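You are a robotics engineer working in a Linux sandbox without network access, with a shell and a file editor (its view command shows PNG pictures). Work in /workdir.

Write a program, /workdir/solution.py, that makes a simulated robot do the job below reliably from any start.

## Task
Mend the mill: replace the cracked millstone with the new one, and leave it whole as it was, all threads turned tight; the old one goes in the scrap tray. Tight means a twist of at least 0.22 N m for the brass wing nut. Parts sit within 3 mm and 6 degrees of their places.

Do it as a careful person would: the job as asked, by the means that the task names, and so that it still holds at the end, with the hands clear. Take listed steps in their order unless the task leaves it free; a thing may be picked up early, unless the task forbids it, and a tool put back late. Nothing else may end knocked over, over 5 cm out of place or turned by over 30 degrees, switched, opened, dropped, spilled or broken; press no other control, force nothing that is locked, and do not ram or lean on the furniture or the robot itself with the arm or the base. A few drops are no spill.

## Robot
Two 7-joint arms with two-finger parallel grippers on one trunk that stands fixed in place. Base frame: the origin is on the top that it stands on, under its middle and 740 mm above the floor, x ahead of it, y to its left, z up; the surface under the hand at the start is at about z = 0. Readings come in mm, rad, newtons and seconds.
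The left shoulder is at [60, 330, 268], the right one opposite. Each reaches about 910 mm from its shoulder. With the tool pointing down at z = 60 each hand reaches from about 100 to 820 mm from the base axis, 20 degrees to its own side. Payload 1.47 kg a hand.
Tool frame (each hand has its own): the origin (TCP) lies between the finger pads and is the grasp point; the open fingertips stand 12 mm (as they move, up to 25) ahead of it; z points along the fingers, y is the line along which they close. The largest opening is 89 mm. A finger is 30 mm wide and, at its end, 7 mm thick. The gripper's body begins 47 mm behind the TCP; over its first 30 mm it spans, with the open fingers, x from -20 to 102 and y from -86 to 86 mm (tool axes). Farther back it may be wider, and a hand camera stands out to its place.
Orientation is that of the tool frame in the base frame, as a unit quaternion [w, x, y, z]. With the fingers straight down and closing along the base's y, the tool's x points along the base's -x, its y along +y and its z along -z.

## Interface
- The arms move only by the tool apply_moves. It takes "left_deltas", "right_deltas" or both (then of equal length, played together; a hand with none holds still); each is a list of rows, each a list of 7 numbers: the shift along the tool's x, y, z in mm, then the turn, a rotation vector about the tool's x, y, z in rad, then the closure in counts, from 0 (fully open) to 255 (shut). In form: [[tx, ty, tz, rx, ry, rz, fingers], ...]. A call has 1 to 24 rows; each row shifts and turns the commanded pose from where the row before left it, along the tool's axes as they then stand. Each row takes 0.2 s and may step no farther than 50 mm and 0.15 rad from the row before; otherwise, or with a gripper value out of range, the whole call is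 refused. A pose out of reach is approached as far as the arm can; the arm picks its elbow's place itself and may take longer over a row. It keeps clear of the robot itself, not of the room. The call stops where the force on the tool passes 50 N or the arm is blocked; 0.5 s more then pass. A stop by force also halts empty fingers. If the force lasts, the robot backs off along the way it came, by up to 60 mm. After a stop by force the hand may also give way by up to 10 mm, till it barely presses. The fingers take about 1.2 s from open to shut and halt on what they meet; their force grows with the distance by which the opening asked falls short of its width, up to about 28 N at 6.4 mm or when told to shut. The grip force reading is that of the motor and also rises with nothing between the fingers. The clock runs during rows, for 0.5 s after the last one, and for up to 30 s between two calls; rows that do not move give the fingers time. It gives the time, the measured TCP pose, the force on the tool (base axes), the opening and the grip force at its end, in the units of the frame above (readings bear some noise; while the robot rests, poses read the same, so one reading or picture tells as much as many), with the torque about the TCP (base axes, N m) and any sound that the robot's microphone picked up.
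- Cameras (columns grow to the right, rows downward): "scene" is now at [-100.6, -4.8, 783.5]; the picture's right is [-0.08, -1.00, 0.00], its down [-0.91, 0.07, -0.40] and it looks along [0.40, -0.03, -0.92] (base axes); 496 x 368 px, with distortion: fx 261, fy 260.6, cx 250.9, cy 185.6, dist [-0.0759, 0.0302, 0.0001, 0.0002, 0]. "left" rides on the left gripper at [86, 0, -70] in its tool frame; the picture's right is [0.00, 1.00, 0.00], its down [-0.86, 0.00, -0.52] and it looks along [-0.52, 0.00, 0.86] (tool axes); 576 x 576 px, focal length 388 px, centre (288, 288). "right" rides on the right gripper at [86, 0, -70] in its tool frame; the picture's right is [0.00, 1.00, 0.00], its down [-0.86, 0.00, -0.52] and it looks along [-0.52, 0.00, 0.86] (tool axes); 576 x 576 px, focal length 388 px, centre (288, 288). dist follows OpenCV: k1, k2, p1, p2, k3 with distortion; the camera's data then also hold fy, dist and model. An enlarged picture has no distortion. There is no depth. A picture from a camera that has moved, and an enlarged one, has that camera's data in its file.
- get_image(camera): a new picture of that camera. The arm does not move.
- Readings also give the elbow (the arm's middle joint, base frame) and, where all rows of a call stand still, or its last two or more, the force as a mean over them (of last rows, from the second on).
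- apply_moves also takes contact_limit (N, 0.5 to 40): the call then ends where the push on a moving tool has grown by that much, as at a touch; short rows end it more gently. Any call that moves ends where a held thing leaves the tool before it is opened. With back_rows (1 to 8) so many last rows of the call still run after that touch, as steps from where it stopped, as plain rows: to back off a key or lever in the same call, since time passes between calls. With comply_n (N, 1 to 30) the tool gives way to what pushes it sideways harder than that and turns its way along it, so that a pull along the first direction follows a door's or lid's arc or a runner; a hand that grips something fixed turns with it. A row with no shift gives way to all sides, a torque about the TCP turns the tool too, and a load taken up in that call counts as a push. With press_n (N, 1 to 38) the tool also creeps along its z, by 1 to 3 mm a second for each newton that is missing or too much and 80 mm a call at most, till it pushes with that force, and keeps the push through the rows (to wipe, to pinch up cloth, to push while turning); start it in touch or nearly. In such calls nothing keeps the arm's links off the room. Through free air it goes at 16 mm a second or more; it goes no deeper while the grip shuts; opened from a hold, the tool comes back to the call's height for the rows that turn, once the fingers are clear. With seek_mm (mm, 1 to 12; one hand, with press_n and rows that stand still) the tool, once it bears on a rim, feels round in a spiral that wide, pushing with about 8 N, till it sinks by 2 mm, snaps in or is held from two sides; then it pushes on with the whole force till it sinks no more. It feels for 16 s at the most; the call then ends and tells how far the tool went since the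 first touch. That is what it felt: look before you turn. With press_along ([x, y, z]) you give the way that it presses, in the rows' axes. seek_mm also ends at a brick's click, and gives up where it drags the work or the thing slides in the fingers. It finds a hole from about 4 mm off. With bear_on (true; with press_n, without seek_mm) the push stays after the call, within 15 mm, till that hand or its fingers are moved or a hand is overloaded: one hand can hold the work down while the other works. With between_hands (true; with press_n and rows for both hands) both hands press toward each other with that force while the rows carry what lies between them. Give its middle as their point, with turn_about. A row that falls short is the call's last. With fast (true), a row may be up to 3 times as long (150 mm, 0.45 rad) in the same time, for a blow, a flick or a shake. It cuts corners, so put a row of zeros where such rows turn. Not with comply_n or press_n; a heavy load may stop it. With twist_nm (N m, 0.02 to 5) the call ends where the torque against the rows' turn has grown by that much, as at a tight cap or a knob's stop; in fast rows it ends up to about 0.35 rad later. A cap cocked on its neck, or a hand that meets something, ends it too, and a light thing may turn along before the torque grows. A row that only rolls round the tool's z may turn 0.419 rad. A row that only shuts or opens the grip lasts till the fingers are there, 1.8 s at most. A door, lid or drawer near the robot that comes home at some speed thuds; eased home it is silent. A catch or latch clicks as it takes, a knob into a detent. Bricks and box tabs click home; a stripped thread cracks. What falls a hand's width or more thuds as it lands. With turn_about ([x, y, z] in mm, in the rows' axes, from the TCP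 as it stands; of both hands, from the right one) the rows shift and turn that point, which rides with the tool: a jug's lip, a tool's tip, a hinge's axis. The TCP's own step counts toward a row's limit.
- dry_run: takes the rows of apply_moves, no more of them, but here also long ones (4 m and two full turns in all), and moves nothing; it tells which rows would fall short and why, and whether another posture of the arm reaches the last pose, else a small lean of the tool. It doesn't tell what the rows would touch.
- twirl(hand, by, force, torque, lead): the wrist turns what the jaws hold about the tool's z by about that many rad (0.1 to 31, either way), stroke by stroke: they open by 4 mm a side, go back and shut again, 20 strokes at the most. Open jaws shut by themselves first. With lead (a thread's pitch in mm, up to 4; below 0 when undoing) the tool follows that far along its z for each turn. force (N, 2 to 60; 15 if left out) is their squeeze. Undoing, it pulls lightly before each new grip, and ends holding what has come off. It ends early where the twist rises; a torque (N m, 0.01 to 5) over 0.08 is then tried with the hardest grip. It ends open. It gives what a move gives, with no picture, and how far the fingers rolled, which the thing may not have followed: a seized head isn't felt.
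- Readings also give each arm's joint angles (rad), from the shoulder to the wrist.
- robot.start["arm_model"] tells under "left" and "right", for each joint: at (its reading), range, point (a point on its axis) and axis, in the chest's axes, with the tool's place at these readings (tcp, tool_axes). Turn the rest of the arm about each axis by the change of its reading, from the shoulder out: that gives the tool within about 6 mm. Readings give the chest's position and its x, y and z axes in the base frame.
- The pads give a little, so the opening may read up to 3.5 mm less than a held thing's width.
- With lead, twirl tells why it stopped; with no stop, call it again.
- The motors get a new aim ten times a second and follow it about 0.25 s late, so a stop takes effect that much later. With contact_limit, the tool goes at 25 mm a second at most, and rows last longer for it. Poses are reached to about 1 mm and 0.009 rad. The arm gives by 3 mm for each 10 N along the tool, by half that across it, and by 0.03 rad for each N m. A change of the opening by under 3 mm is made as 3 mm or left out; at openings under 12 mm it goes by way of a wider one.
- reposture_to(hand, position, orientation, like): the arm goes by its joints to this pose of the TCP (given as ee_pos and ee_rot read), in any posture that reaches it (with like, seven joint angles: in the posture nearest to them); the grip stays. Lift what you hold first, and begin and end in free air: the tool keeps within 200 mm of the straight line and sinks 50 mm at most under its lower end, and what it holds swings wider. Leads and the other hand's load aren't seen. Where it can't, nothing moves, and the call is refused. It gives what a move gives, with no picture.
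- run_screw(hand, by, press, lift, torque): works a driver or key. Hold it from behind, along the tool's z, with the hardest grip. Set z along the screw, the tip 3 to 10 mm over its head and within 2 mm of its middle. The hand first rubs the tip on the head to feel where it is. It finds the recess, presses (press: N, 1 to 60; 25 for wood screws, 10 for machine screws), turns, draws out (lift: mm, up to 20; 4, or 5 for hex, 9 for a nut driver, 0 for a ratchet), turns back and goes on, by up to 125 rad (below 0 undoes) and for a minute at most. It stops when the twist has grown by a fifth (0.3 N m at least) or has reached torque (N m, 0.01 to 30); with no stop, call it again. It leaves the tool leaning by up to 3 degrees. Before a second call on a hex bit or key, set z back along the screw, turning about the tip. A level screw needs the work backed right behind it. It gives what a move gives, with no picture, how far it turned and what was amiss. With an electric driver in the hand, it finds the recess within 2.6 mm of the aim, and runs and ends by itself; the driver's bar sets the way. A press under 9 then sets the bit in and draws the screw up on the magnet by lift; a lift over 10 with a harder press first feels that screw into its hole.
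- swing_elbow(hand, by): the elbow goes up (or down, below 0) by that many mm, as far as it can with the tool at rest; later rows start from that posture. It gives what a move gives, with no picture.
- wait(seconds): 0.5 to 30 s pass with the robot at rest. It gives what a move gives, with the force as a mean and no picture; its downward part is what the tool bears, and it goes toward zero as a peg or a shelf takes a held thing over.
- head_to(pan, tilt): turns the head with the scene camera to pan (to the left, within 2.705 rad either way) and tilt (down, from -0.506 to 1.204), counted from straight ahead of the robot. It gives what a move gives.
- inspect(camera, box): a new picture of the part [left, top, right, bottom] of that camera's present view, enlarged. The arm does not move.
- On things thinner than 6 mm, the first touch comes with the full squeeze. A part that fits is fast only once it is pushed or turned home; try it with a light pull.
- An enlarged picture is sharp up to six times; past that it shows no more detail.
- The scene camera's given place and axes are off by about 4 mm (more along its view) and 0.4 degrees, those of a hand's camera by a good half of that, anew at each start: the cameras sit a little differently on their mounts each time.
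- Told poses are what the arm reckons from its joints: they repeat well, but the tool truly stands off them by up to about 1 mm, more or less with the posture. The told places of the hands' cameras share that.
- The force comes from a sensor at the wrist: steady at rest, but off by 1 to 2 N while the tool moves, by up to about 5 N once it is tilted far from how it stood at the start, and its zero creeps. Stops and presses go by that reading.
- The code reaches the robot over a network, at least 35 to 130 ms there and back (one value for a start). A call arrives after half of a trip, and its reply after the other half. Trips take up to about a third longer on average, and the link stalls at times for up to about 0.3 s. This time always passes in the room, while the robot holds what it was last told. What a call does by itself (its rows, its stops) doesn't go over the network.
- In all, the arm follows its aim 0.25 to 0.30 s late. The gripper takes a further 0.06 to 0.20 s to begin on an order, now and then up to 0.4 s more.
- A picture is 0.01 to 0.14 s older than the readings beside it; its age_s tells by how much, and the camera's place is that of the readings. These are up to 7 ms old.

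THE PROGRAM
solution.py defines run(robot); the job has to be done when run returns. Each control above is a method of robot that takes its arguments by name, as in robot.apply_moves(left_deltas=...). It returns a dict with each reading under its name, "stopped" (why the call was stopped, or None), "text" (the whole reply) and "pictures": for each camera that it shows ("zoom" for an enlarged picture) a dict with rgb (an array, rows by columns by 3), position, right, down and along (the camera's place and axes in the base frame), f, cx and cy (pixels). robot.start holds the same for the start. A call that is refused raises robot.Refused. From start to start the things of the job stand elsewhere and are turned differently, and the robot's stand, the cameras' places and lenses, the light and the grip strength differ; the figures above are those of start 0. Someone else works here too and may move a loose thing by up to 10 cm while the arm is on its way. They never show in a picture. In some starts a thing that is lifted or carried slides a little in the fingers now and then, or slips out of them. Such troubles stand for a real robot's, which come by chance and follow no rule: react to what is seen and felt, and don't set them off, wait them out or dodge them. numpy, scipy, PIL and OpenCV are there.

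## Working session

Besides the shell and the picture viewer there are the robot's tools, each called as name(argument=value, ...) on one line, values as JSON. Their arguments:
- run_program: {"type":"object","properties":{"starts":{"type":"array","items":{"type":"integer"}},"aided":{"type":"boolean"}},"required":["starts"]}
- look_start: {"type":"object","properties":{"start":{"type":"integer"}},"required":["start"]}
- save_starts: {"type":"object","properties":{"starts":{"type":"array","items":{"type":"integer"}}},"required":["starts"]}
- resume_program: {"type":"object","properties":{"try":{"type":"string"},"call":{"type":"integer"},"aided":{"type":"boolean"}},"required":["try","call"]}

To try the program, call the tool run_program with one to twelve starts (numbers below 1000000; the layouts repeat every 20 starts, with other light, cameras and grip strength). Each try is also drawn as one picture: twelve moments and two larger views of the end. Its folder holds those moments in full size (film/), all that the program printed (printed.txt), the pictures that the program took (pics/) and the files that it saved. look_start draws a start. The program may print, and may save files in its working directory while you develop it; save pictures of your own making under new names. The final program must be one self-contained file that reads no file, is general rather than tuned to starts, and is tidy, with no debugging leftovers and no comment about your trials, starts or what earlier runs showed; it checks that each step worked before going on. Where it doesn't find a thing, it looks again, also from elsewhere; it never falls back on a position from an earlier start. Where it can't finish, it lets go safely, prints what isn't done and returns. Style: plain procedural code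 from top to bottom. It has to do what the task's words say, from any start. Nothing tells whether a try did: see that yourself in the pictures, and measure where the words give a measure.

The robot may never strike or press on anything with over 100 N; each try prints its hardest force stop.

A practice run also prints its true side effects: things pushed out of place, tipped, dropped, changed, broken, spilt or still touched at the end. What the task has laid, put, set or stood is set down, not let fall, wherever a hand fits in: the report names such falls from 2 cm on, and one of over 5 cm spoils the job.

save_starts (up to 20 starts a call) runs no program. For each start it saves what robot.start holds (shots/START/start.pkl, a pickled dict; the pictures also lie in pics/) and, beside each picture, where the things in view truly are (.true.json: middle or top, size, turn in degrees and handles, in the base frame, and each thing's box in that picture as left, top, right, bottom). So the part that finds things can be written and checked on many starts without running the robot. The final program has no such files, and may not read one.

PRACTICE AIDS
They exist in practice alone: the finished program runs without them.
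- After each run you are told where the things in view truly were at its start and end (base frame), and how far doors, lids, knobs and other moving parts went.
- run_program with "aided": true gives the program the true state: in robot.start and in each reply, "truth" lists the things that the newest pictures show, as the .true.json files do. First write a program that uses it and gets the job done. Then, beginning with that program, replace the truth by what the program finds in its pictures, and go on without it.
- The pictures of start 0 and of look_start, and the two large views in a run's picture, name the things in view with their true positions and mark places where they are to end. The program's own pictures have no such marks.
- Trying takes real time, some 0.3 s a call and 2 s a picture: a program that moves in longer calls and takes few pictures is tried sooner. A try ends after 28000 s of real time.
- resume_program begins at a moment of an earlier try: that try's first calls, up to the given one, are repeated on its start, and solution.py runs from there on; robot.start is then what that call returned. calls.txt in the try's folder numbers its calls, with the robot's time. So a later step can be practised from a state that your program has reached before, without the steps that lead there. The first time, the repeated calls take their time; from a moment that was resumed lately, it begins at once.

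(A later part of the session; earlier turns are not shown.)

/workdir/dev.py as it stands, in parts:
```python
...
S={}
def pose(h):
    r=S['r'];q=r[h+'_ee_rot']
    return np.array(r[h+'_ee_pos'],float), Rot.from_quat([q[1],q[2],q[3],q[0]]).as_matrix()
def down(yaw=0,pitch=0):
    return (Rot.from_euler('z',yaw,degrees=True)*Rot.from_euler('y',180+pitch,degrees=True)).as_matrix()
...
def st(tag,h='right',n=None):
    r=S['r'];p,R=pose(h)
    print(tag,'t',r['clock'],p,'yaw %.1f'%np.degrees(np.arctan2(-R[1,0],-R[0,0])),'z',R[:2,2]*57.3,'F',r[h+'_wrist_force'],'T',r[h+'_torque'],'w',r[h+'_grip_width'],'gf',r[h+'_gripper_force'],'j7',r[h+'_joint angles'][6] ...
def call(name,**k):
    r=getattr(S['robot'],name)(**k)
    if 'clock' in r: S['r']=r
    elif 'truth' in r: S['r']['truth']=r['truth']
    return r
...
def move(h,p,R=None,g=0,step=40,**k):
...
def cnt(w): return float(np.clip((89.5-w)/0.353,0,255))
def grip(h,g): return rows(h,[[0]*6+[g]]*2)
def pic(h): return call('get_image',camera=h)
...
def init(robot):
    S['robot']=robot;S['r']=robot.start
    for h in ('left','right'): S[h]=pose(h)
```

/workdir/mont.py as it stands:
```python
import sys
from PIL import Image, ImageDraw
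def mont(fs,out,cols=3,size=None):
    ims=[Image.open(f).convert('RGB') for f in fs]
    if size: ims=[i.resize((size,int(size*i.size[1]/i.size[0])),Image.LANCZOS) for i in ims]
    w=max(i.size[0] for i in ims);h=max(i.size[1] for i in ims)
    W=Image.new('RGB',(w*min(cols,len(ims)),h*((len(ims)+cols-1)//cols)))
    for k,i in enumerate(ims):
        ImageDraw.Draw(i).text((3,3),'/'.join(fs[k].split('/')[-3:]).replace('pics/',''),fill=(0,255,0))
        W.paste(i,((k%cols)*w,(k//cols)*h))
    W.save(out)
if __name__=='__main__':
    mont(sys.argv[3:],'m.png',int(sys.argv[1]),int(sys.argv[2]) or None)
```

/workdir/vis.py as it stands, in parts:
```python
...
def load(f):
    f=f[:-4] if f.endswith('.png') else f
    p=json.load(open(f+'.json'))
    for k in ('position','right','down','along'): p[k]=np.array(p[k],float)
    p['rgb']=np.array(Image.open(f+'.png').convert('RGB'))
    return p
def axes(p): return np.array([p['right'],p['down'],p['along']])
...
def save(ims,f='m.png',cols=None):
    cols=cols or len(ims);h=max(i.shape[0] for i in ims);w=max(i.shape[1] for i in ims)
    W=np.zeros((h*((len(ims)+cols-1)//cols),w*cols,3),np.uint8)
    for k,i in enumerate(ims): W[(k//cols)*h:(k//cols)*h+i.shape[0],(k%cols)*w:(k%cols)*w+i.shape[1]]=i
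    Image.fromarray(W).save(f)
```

View /workdir/m.png

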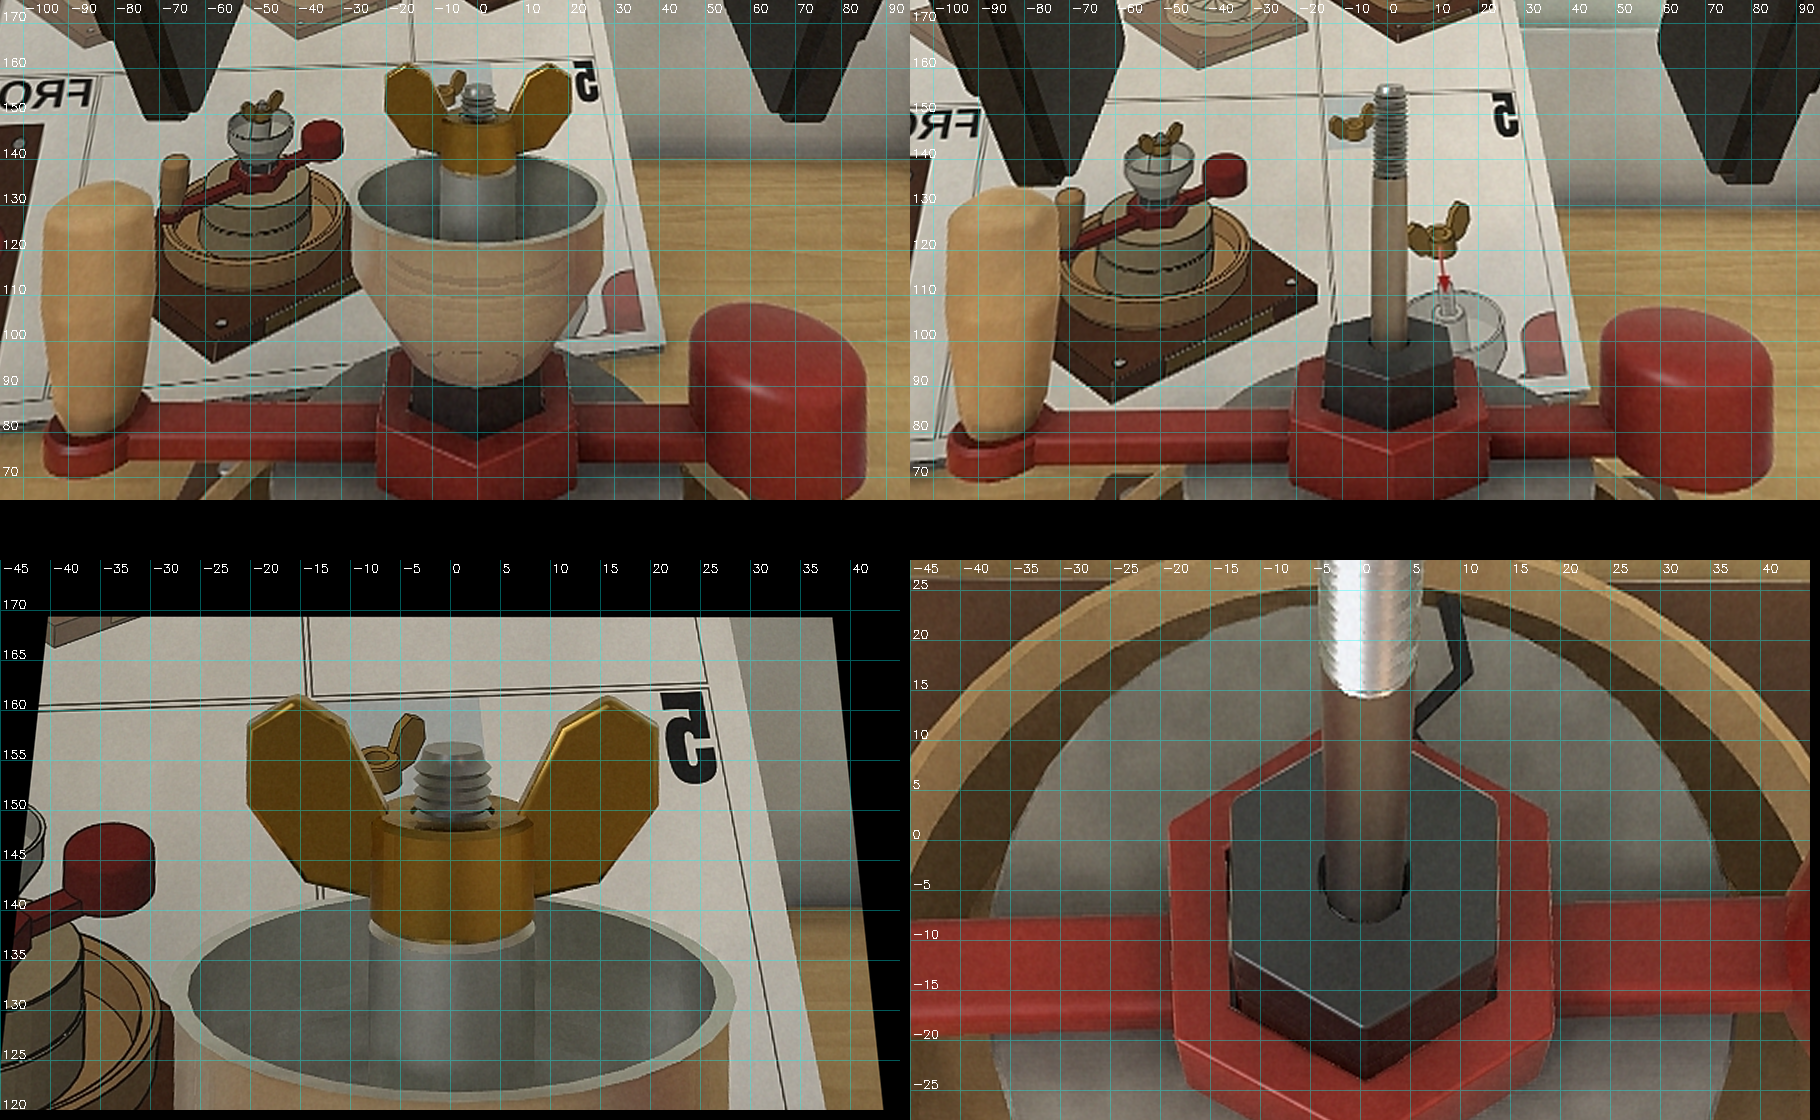

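```bash
cd /workdir; cat >> dev.py <<'EOF'
def tip(w): return 12+np.sqrt(55**2-(35.465-(88.8-w)/2)**2)-42.04
def wt(h,tag,n=None):
    call('wait',seconds=1); st(tag,h,n)
EOF
cat dev.py - > solution.py <<'EOF'
def run(robot):
    init(robot);h='right'
    move(h,[280,60,230],down(0),0)
    move(h,[280,60,230],down(-90),0)
    R=down(-90,15)
    t=np.array([279,60-40,86.])
    p=t-R[:,2]*tip(12)
    move(h,p+[0,0,100],R,cnt(36)); wt(h,'free')
    move(h,p+[0,0,20],R,cnt(36),contact_limit=5); pic(h)
    move(h,p,R,cnt(36),step=3,contact_limit=4); st('down'); pic(h)
    grip(h,255); st('grip',n='crank')
    S[h]=pose(h);p=pose(h)[0]
    move(h,p+[0,0,6],R,255,step=2,contact_limit=12); pic(h); wt(h,'up6','crank')
    move(h,p+[0,0,35],R,255,step=4,contact_limit=12); pic(h); wt(h,'up35','crank')
    move(h,p+[0,0,100],R,255,step=10,contact_limit=12); pic(h); wt(h,'up100','crank')
    call('inspect',camera='scene',box=[170,110,290,230])
EOF
```

```text
(no output)
```

resume_program(try="runs/006_start0", call=117, aided=true)

```text
start 0: the program ran to its end; ended at 189 s after 19 calls; force stops 0; side effects: sk crank is still touched; picture: runs/007_start0/film.png
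truly, at the start (base frame, mm): new millstone middle [130.0, -194.0, 24.0], turned 179.0 degrees; mill crank middle [280.0, 55.0, 109.0], turned -90.0 degrees; mill hopper middle [280.0, 60.0, 124.0], turned -90.0 degrees; brass wing nut middle [280.0, 60.0, 155.0], turned -90.0 degrees; cracked millstone middle [280.0, 60.0, 80.0], turned -90.0 degrees; scrap tray top [250.0, 270.0, 4.0], turned -90.0 degrees; scrap tray middle [250.0, 270.0, 11.0], turned -90.0 degrees; corn mill leaflet middle [500.0, -77.0, 133.0], turned -101.0 degrees
truly, at the end (base frame, mm): new millstone middle [130.0, -194.0, 24.0], turned 179.0 degrees; mill crank middle [280.0, 58.0, 115.0], turned -91.0 degrees; mill hopper middle [300.0, -220.0, 20.0], turned -90.0 degrees; brass wing nut middle [301.0, -110.0, 12.0], turned 69.0 degrees; cracked millstone middle [280.0, 61.0, 80.0], turned -91.0 degrees; scrap tray top [250.0, 270.0, 4.0], turned -90.0 degrees; corn mill leaflet middle [500.0, -77.0, 133.0], turned -101.0 degrees; scrap tray middle [250.0, 270.0, 11.0], turned -90.0 degrees; canning jar middle [470.0, 660.0, 63.0], turned -104.0 degrees; canning jar middle [650.0, 460.0, 84.0], turned -76.0 degrees
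free t 172.6 [279.3  13.7 210.2] yaw -89.8 z [-0.1  14.86] F [0.2, 0.1, 0.1] T [-0.02, 0.04, 0.0] w 35.5 gf 0.1 j7 -0.897  [] 
down t 178.4 [278.6  13.7 110.1] yaw -89.8 z [-0.1  14.71] F [0.0, -0.1, -0.2] T [0.02, 0.0, 0.0] w 35.5 gf 0.1 j7 -0.967  [] 
grip t 180.3 [278.6  13.8 110. ] yaw -89.8 z [-0.1  14.71] F [0.3, 0.0, -0.2] T [0.06, -0.03, -0.06] w 12.0 gf 28.1 j7 -0.965  [] ([279.0, 54.0, 109.0], -90.0, 0)
up6 t 183.2 [278.4  13.7 115.7] yaw -90.2 z [-0.06 14.71] F [-0.2, -0.2, -0.9] T [0.01, -0.01, 0.01] w 12.0 gf 27.5 j7 -0.949  [] ([279.0, 56.0, 112.0], -91.0, 3)
up35 t 186.3 [278.6  13.9 123.3] yaw -90.4 z [-0.03 14.7 ] F [0.1, 0.1, -3.1] T [0.09, -0.02, -0.02] w 12.0 gf 28.1 j7 -0.941  [] ([280.0, 58.0, 116.0], -91.0, 8)
up100 t 189.1 [278.8  13.4 124. ] yaw -90.4 z [ 0.05 14.62] F [0.3, -2.6, -2.2] T [-0.04, -0.03, -0.04] w 12.0 gf 27.7 j7 -0.935  [] ([280.0, 58.0, 115.0], -91.0, 7)
```

```bash
cd /workdir; python3 mont.py 3 0 $(ls runs/007_start0/pics/*.png | tail -6); cp m.png m_a.png; cat dev.py - > solution.py <<'EOF'
def run(robot):
    init(robot);h='right'
    move(h,[280,60,230],down(0),0)
    move(h,[279.5,59.5,230],down(-60),cnt(58))
    move(h,[279.5,59.5,130],down(-60),cnt(58)); pic(h); st('pre')
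    move(h,[279.5,59.5,103],down(-60),cnt(58),step=2,contact_limit=3); pic(h); st('down')
    S[h]=pose(h);p=pose(h)[0]
    move(h,p+[0,0,1],None,cnt(58))
    grip(h,255); pic(h); wt(h,'grip','crank')
    S[h]=pose(h);p=pose(h)[0]
    move(h,p+[0,0,6],None,255,step=2,contact_limit=12); pic(h); wt(h,'up6','crank')
    move(h,p+[0,0,35],None,255,step=4,contact_limit=12); pic(h); wt(h,'up35','crank')
    move(h,p+[0,0,100],None,255,step=10,contact_limit=12); pic(h); wt(h,'up100','crank')
    call('inspect',camera='scene',box=[170,110,290,230])
EOF
```

```text
(no output)
```

View /workdir/m_a.png

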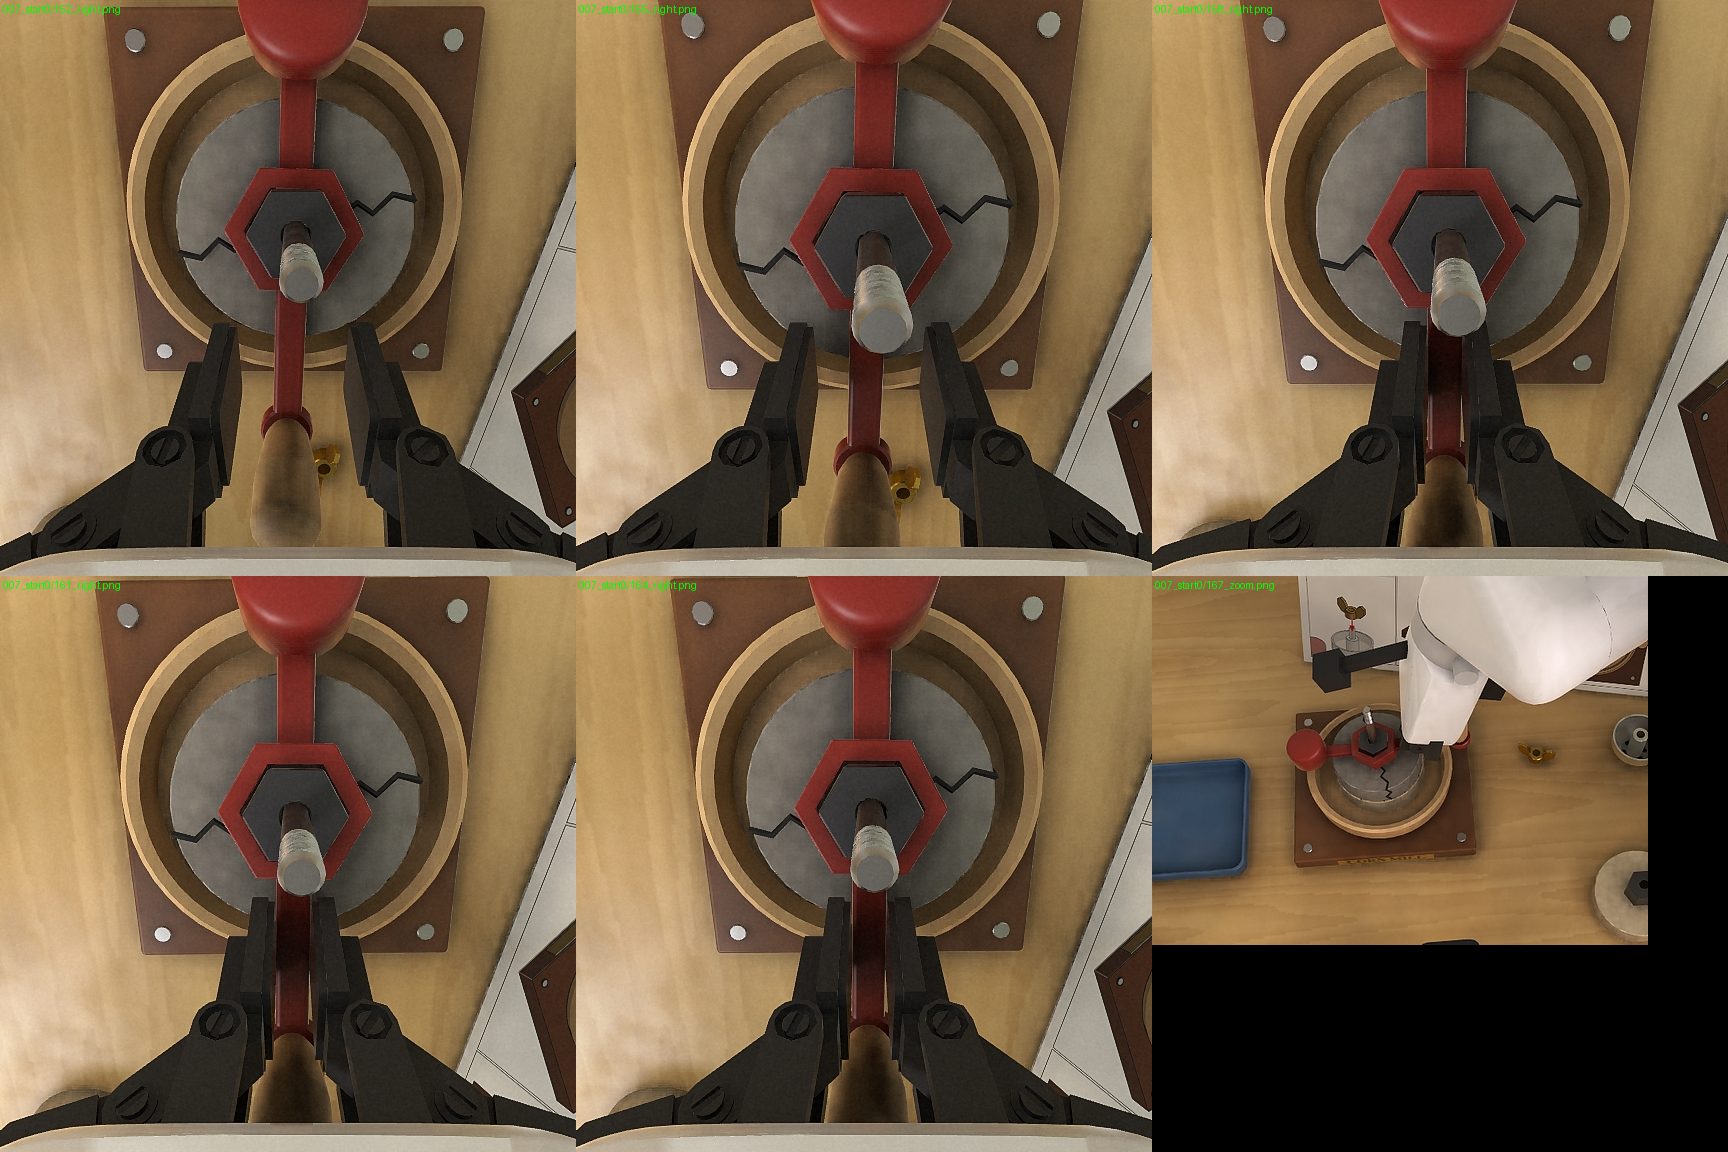

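resume_program(try="runs/006_start0", call=117, aided=true)

```text
start 0: the program ran to its end; ended at 189 s after 20 calls; force stops 0; side effects: sk stone old is still touched; picture: runs/008_start0/film.png
truly, at the start (base frame, mm): new millstone middle [130.0, -194.0, 24.0], turned 179.0 degrees; mill crank middle [280.0, 55.0, 109.0], turned -90.0 degrees; mill hopper middle [280.0, 60.0, 124.0], turned -90.0 degrees; brass wing nut middle [280.0, 60.0, 155.0], turned -90.0 degrees; cracked millstone middle [280.0, 60.0, 80.0], turned -90.0 degrees; scrap tray top [250.0, 270.0, 4.0], turned -90.0 degrees; scrap tray middle [250.0, 270.0, 11.0], turned -90.0 degrees; corn mill leaflet middle [500.0, -77.0, 133.0], turned -101.0 degrees
truly, at the end (base frame, mm): new millstone middle [130.0, -194.0, 24.0], turned 179.0 degrees; mill crank middle [279.0, 53.0, 200.0], turned -91.0 degrees; mill hopper middle [300.0, -220.0, 20.0], turned -90.0 degrees; brass wing nut middle [301.0, -110.0, 12.0], turned 69.0 degrees; cracked millstone middle [280.0, 59.0, 171.0], turned -90.0 degrees; scrap tray top [250.0, 270.0, 4.0], turned -90.0 degrees; corn mill leaflet middle [500.0, -77.0, 133.0], turned -101.0 degrees; scrap tray middle [250.0, 270.0, 11.0], turned -90.0 degrees; canning jar middle [470.0, 660.0, 63.0], turned -104.0 degrees; canning jar middle [650.0, 460.0, 84.0], turned -76.0 degrees
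pre t 169.9 [279.4  59.7 130.9] yaw -59.9 z [-0.16 -0.04] F [0.1, 0.1, -0.3] T [-0.01, 0.01, 0.0] w 57.6 gf 0.1 j7 -1.011  [] 
down t 172.6 [279.1  59.1 114.7] yaw -59.9 z [-0.1   0.06] F [-0.2, -0.7, 0.7] T [0.01, -0.01, 0.01] w 57.6 gf 0.0 j7 -0.995 stopped in row 10 (right hand): the force on the t [] 
grip t 177.3 [279.6  59.9 118.7] yaw -59.9 z [-0.06 -0.1 ] F [-1.4, -1.6, 7.4] T [-0.2, 0.28, 0.05] w 28.1 gf 27.7 j7 -0.993  [] ([280.0, 55.0, 109.0], -91.0, 0)
up6 t 180.1 [279.4  59.5 118.9] yaw -59.9 z [-0.06 -0.1 ] F [2.1, 3.9, -6.5] T [0.16, -0.07, 0.0] w 28.1 gf 28.5 j7 -0.995  [] ([279.0, 54.0, 109.0], -91.0, 0)
up35 t 183.9 [279.3  59.4 145.8] yaw -60.0 z [-0.1   0.06] F [2.7, 5.1, -9.5] T [0.26, -0.12, 0.0] w 28.1 gf 27.7 j7 -1.023  [] ([279.0, 53.0, 136.0], -91.0, 0)
up100 t 188.8 [278.9  58.8 210.8] yaw -60.0 z [-0.1   0.06] F [1.9, 4.3, -8.2] T [0.22, -0.1, 0.0] w 28.1 gf 28.1 j7 -1.066  [] ([279.0, 53.0, 200.0], -91.0, 1)
```

```bash
cd /workdir; cat dev.py - > solution.py <<'EOF'
def run(robot):
    init(robot);h='right'
    move(h,[279.5,59.5,245],None,255,step=10); pic(h); wt(h,'both','crank')
    move(h,[430,250,245],down(-60),255); pic(h); wt(h,'both','cracked')
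    move(h,[430,250,75],down(-60),255)
    move(h,[430,250,50],down(-60),255,step=2,contact_limit=7);pic(h);st('down',n='cracked')
    grip(h,cnt(60)); S[h]=pose(h)
    move(h,[430,250,120],down(-60),cnt(60)); pic(h); wt(h,'empty','crank')
    move(h,[430,250,49],down(-60),cnt(60),step=10); pic(h); st('at','right','crank')
    grip(h,255); st('grip');S[h]=pose(h);p=pose(h)[0]
    move(h,p+[0,0,40],None,255,step=4,contact_limit=12); pic(h); wt(h,'up40','crank')
    move(h,p+[0,0,100],None,255); pic(h); wt(h,'up100','crank')
    move(h,p+[0,0,100],down(-150),255); pic(h); wt(h,'up100','crank')
    move(h,p+[0,0,200],down(-60),255)
    move(h,[280,60,250],down(-60),255); pic(h)
EOF
```

```text
(no output)
```

resume_program(try="runs/008_start0", call=137, aided=true)

```text
start 0: the program ran to its end; ended at 230 s after 28 calls; force stops 0; side effects: sk crank is still touched; picture: runs/009_start0/film.png
truly, at the start (base frame, mm): new millstone middle [130.0, -194.0, 24.0], turned 179.0 degrees; mill crank middle [280.0, 55.0, 109.0], turned -90.0 degrees; mill hopper middle [280.0, 60.0, 124.0], turned -90.0 degrees; brass wing nut middle [280.0, 60.0, 155.0], turned -90.0 degrees; cracked millstone middle [280.0, 60.0, 80.0], turned -90.0 degrees; scrap tray top [250.0, 270.0, 4.0], turned -90.0 degrees; scrap tray middle [250.0, 270.0, 11.0], turned -90.0 degrees; corn mill leaflet middle [500.0, -77.0, 133.0], turned -101.0 degrees
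truly, at the end (base frame, mm): new millstone middle [130.0, -194.0, 24.0], turned 179.0 degrees; mill crank middle [280.0, 52.0, 254.0], turned -90.0 degrees; mill hopper middle [300.0, -220.0, 20.0], turned -90.0 degrees; brass wing nut middle [301.0, -110.0, 12.0], turned 69.0 degrees; cracked millstone middle [431.0, 248.0, 24.0], turned -90.0 degrees; scrap tray top [250.0, 270.0, 4.0], turned -90.0 degrees; corn mill leaflet middle [500.0, -77.0, 133.0], turned -101.0 degrees; scrap tray middle [250.0, 270.0, 11.0], turned -90.0 degrees; canning jar middle [470.0, 660.0, 63.0], turned -104.0 degrees; canning jar middle [650.0, 460.0, 84.0], turned -76.0 degrees
both t 191.8 [279.9  60.3 250. ] yaw -59.9 z [-0.11 -0.2 ] F [0.3, -0.3, -6.6] T [0.04, 0.03, 0.0] w 28.1 gf 28.1 j7 -1.073  [] ([279.0, 54.0, 239.0], -91.0, 1)
both t 195.7 [426.9 246.1 249.6] yaw -59.8 z [0. 0.] F [-0.1, -0.2, -6.5] T [0.02, -0.02, 0.0] w 28.1 gf 28.5 j7 -1.03  [] ([428.0, 246.0, 210.0], -90.0, 1)
down t 201.2 [427.2 245.4  63.9] yaw -59.9 z [-0.33 -0.34] F [-0.1, -0.7, -4.2] T [0.11, 0.03, 0.0] w 28.1 gf 28.2 j7 -0.974 stopped in row 13 (right hand): the force on the t [] ([427.0, 245.0, 24.0], -90.0, 0)
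empty t 206.3 [429.6 250.7 120.6] yaw -60.0 z [ 0.1  -0.06] F [-0.1, -0.1, -0.2] T [0.02, -0.02, 0.0] w 59.5 gf 0.0 j7 -0.984  [] ([427.0, 239.0, 53.0], -91.0, 0)
at t 208.5 [430.  250.1  48.9] yaw -60.0 z [-0.06 -0.1 ] F [0.1, -0.1, 0.1] T [0.01, 0.01, 0.0] w 59.5 gf 0.1 j7 -0.97  [] ([427.0, 239.0, 53.0], -91.0, 0)
grip t 210.9 [430.  250.5  48.9] yaw -59.9 z [-0.02 -0.26] F [-0.5, -1.0, -0.1] T [0.0, 0.07, 0.0] w 42.0 gf 27.2 j7 -0.97  [] 
up40 t 216.2 [429.9 250.6  88.8] yaw -59.9 z [ 0.04 -0.16] F [0.0, -0.2, -2.3] T [0.03, 0.0, 0.0] w 42.0 gf 27.5 j7 -0.977  [] ([432.0, 242.0, 93.0], -90.0, 0)
up100 t 218.8 [429.3 250.  148.5] yaw -59.9 z [ 0.04 -0.16] F [0.0, 0.0, -2.0] T [0.01, 0.0, 0.0] w 42.0 gf 27.3 j7 -0.99  [] ([431.0, 242.0, 153.0], -90.0, 0)
up100 t 223.4 [429.8 250.3 148.7] yaw -150.1 z [0.02 0.36] F [0.2, -0.2, -1.9] T [0.03, 0.01, 0.0] w 42.0 gf 28.4 j7 0.499  [] ([422.0, 249.0, 153.0], 180.0, 0)
```

```bash
cd /workdir
python3 mont.py 3 0 $(ls runs/009_start0/pics/*.png | tail -9 | sed -n '1p;3p;4p;6p;7p;9p')
```

```text
(no output)
```

View /workdir/m.png

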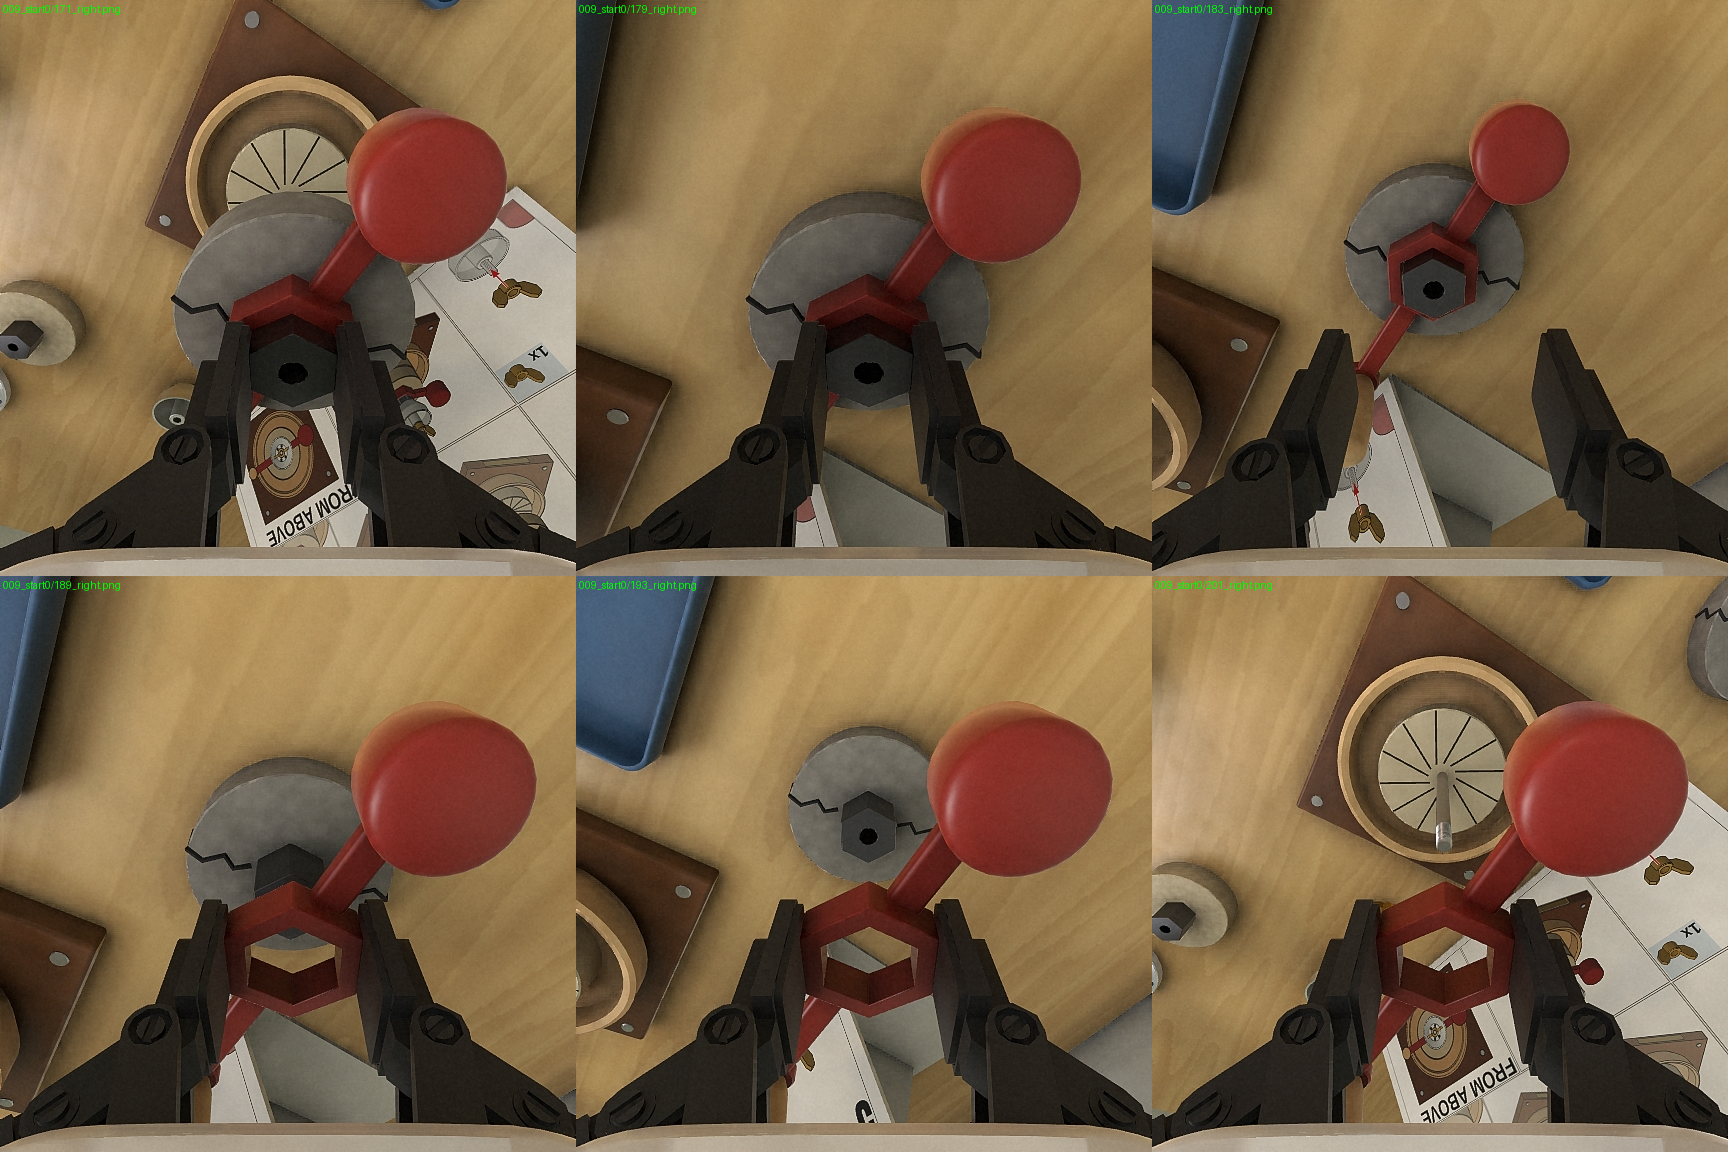

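```bash
cd /workdir
cat > t3.py <<'EOF'
from vis import *
import pickle
def sproj(p,X):
    v=(X-p['position'])@axes(p).T
    x=v[...,0]/v[...,2];y=v[...,1]/v[...,2];r2=x*x+y*y;k=p['dist'];d=1+k[0]*r2+k[1]*r2*r2+k[4]*r2**3
    return np.stack([p['cx']+p['f']*x*d,p['cy']+p['fy']*y*d],-1)
ims=[]
for i in (10,11,15,6):
    p=load(f'shots/{i}/pics/000_scene')
    xs=np.arange(900,-300,-2.);ys=np.arange(900,-900,-2.)
    X=np.stack([xs[:,None]+0*ys,ys+0*xs[:,None],0*xs[:,None]*ys],-1)
    uv=(sproj(p,X)-.5).astype(np.float32);im=cv2.remap(p['rgb'],uv[...,0],uv[...,1],cv2.INTER_CUBIC)
    for a in range(-800,900,200):
        cv2.line(im,((900-a)//2,0),((900-a)//2,600),(0,255,255),1);cv2.putText(im,str(a),((900-a)//2,590),0,.4,(255,0,0))
        cv2.line(im,(0,(900-a)//2),(900,(900-a)//2),(0,255,255),1);cv2.putText(im,str(a),(0,(900-a)//2),0,.4,(255,0,0))
    ims.append(im)
save(ims,cols=2)
EOF
python3 t3.py
cat dev.py - > solution.py <<'EOF'
def dry(h,p,R):
    p0,R0=S[h]
    rv=Rot.from_matrix(R0.T@R).as_rotvec()
    return call('dry_run',**{h+'_deltas':[list(R0.T@(np.array(p)-p0))+list(rv)+[0]]})
def run(robot):
    init(robot)
    move('right',[330,-400,360.],down(-20))
    move('right',[330,-400,360.],down(-90)); st('r')
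    h='left'
    move(h,[330,200,330.],down(20)); move(h,[330,200,330.],down(150)); st('l',h)
    r=dry(h,[250,320,65],down(120)); print(r)
    for p in ([250,320,65],[220,320,65],[190,330,65],[250,320,250],[60,-151,62],[81,-127,62],[130,-194,62],[162,-253,62],[296,-345,62]):
        for y in (30,90,150,210):
            print(p,y,dry(h,p,down(y))['text'][:300])
    move(h,[250,320,250],down(150)); st('l',h); print(S['r']['left_joint angles'],S['r']['left_elbow'])
    move(h,[250,320,65],down(150)); st('l',h); print(S['r']['left_joint angles'],S['r']['left_elbow'])
    move(h,[250,320,300],down(150)); st('l',h); print(S['r']['left_joint angles'],S['r']['left_elbow'])
EOF
```

```text
(no output)
```

View /workdir/m.png

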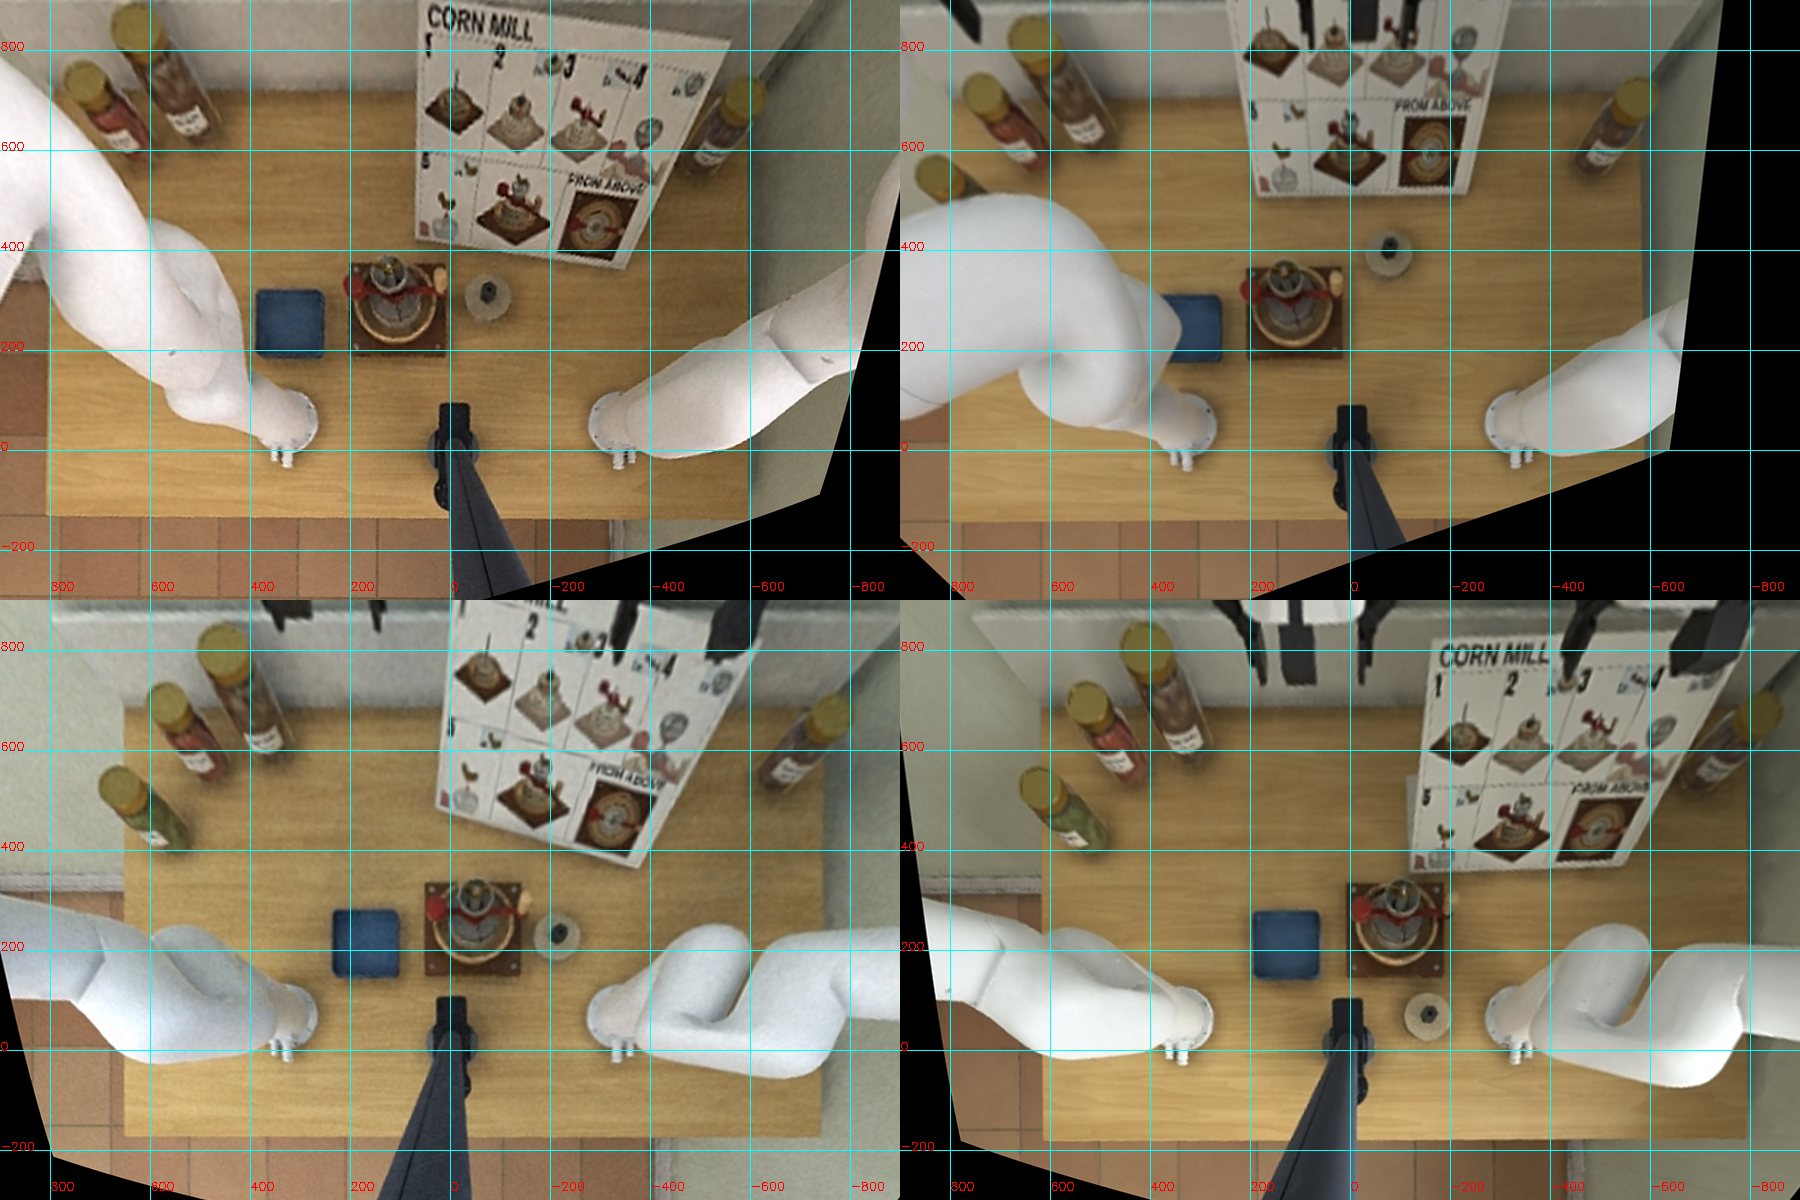

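run_program(starts=[0], aided=true)

```text
start 0: the program ran to its end; ended at 17 s after 44 calls; force stops 0; side effects: none; picture: runs/010_start0/film.png
truly, at the start (base frame, mm): new millstone middle [130.0, -194.0, 24.0], turned 179.0 degrees; mill crank middle [280.0, 55.0, 109.0], turned -90.0 degrees; mill hopper middle [280.0, 60.0, 124.0], turned -90.0 degrees; brass wing nut middle [280.0, 60.0, 155.0], turned -90.0 degrees; cracked millstone middle [280.0, 60.0, 80.0], turned -90.0 degrees; scrap tray top [250.0, 270.0, 4.0], turned -90.0 degrees; scrap tray middle [250.0, 270.0, 11.0], turned -90.0 degrees; corn mill leaflet middle [500.0, -77.0, 133.0], turned -101.0 degrees
truly, at the end (base frame, mm): new millstone middle [130.0, -194.0, 24.0], turned 179.0 degrees; mill crank middle [280.0, 55.0, 109.0], turned -90.0 degrees; mill hopper middle [280.0, 60.0, 124.0], turned -90.0 degrees; brass wing nut middle [280.0, 60.0, 155.0], turned -90.0 degrees; cracked millstone middle [280.0, 60.0, 80.0], turned -90.0 degrees; scrap tray top [250.0, 270.0, 4.0], turned -90.0 degrees; scrap tray middle [250.0, 270.0, 11.0], turned -90.0 degrees; canning jar middle [590.0, -540.0, 63.0], turned -104.0 degrees
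 -151, 62] 210 every row is in reach
[81, -127, 62] 30 every row is in reach
[81, -127, 62] 90 every row is in reach
[81, -127, 62] 150 every row is in reach
[81, -127, 62] 210 every row is in reach
[130, -194, 62] 30 left hand would fall short: row 1 (row 1: the arm would meet the other arm; short by 5.0 mm and 0.017 rad; no clear posture reaches the last pose from here; it does with the tool turned by [-0.227, -0.14, 0.0] rad about the base axes)
[130, -194, 62] 90 left hand would fall short: row 1 (row 1: the arm would meet the other arm; short by 6.0 mm and 0.017 rad; no clear posture reaches the last pose from here; it does with the tool turned by [-0.262, 0.0, 0.0] rad about the base axes)
[130, -194, 62] 150 left hand would fall short: row 1 (row 1: the arm would meet the other arm; short by 10.0 mm and 0.0 rad; no clear posture reaches the last pose from here; it does with the tool turned by [-0.244, -0.07, 0.0] rad about the base axes)
[130, -194, 62] 210 left hand would fall short: row 1 (row 1: the arm would meet the other arm; short by 4.0 mm and 0.017 rad; no clear posture reaches the last pose from here; it does with the tool turned by [0.227, 0.14, 0.0] rad about the base axes)
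[162, -253, 62] 30 left hand would fall short: row 1 (row 1: the arm would meet the robot's body; short by 57.0 mm and 0.227 rad; no clear posture reaches the last pose from here; it does with the tool turned by [-0.506, 0.14, 0.0] rad about the base axes)
[162, -253, 62] 90 every row is in reach
[162, -253, 62] 150 left hand would fall short: row 1 (row 1: the arm would meet the robot's body; short by 30.0 mm and 0.0 rad; no clear posture reaches the last pose from here)
[162, -253, 62] 210 every row is in reach
[296, -345, 62] 30 every row is in reach
[296, -345, 62] 90 every row is in reach
[296, -345, 62] 150 every row is in reach
[296, -345, 62] 210 every row is in reach
l t 14.0 [249.9 319.3 249.3] yaw 150.0 z [-0.06 -0.22] F [0.4, -0.6, -0.3] T [0.09, 0.05, 0.01] w 88.8 gf 0.1 j7 -0.229  [] 
[0.379, -1.112, -0.216, 2.744, -0.19, 1.501, -0.229] [-158.9, 429.0, 443.8]
l t 15.6 [249.6 319.   64.4] yaw 150.0 z [-0.31 -0.27] F [0.5, -0.2, -0.1] T [0.03, 0.07, 0.0] w 88.8 gf 0.1 j7 -0.009  [] 
[0.506, -0.929, -0.742, 3.156, -0.742, 0.92, -0.009] [-108.1, 464.0, 475.2]
l t 17.4 [249.6 319.5 299.9] yaw 150.0 z [-0.03 -0.11] F [0.5, -0.5, 0.1] T [0.09, 0.08, -0.01] w 88.8 gf 0.1 j7 -0.009  [] 
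[0.695, -1.138, -0.337, 2.571, -0.305, 1.681, -0.009] [-117.1, 500.0, 436.1]
```

```bash
cd /workdir; head -24 runs/010_start0/printed.txt | cut -c1-330
```

```text
r t 5.1 [ 329.9 -400.2  360.1] yaw -90.0 z [-0.16  0.  ] F [0.0, 0.0, 0.1] T [-0.01, -0.01, 0.0] w 88.8 gf 0.1 j7 -1.682  [] 
l t 10.3 [330.3 199.3 330. ] yaw 150.2 z [-0.14 -0.08] F [0.3, 0.0, 0.1] T [0.0, 0.05, 0.0] w 88.8 gf 0.1 j7 -0.047  [] 
{'stopped': None, 'text': 'every row is in reach', 'every row is in reach': '', 'truth': [{'name': 'new millstone', 'centre': [130.0, -194.0, 24.0], 'size': [90.0, 90.0, 48.0], 'yaw': 179.0, 'tilt': 0, 'foot_top_z': [0.0, 48.0]}, {'name': 'mill crank', 'centre': [280.0, 55.0, 109.0], 'size': [182.0, 48.0, 58.0], 'yaw': -90.0, 't
[250, 320, 65] 30 every row is in reach
[250, 320, 65] 90 every row is in reach
[250, 320, 65] 150 every row is in reach
[250, 320, 65] 210 every row is in reach
[220, 320, 65] 30 every row is in reach
[220, 320, 65] 90 every row is in reach
[220, 320, 65] 150 every row is in reach
[220, 320, 65] 210 every row is in reach
[190, 330, 65] 30 left hand would fall short: row 1 (row 1: joint 2, 4 at its end (1 is at the shoulder); short by 33.0 mm and 0.209 rad; no clear posture reaches the last pose from here; it does with the tool turned by [0.07, 0.244, 0.0] rad about the base axes)
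[190, 330, 65] 90 left hand would fall short: row 1 (row 1: the arm would meet the robot's body; short by 47.0 mm and 0.157 rad; no clear posture reaches the last pose from here)
[190, 330, 65] 150 left hand would fall short: row 1 (row 1: joint 2, 4 at its end (1 is at the shoulder); short by 34.0 mm and 0.0 rad; another posture of the arm reaches the last pose)
[190, 330, 65] 210 left hand would fall short: row 1 (row 1: joint 2, 4 at its end (1 is at the shoulder); short by 34.0 mm and 0.105 rad; another posture of the arm reaches the last pose)
[250, 320, 250] 30 every row is in reach
[250, 320, 250] 90 every row is in reach
[250, 320, 250] 150 every row is in reach
[250, 320, 250] 210 every row is in reach
[60, -151, 62] 30 every row is in reach
[60, -151, 62] 90 every row is in reach
[60, -151, 62] 150 every row is in reach
[60, -151, 62] 210 every row is in reach
[81, -127, 62] 30 every row is in reach
```

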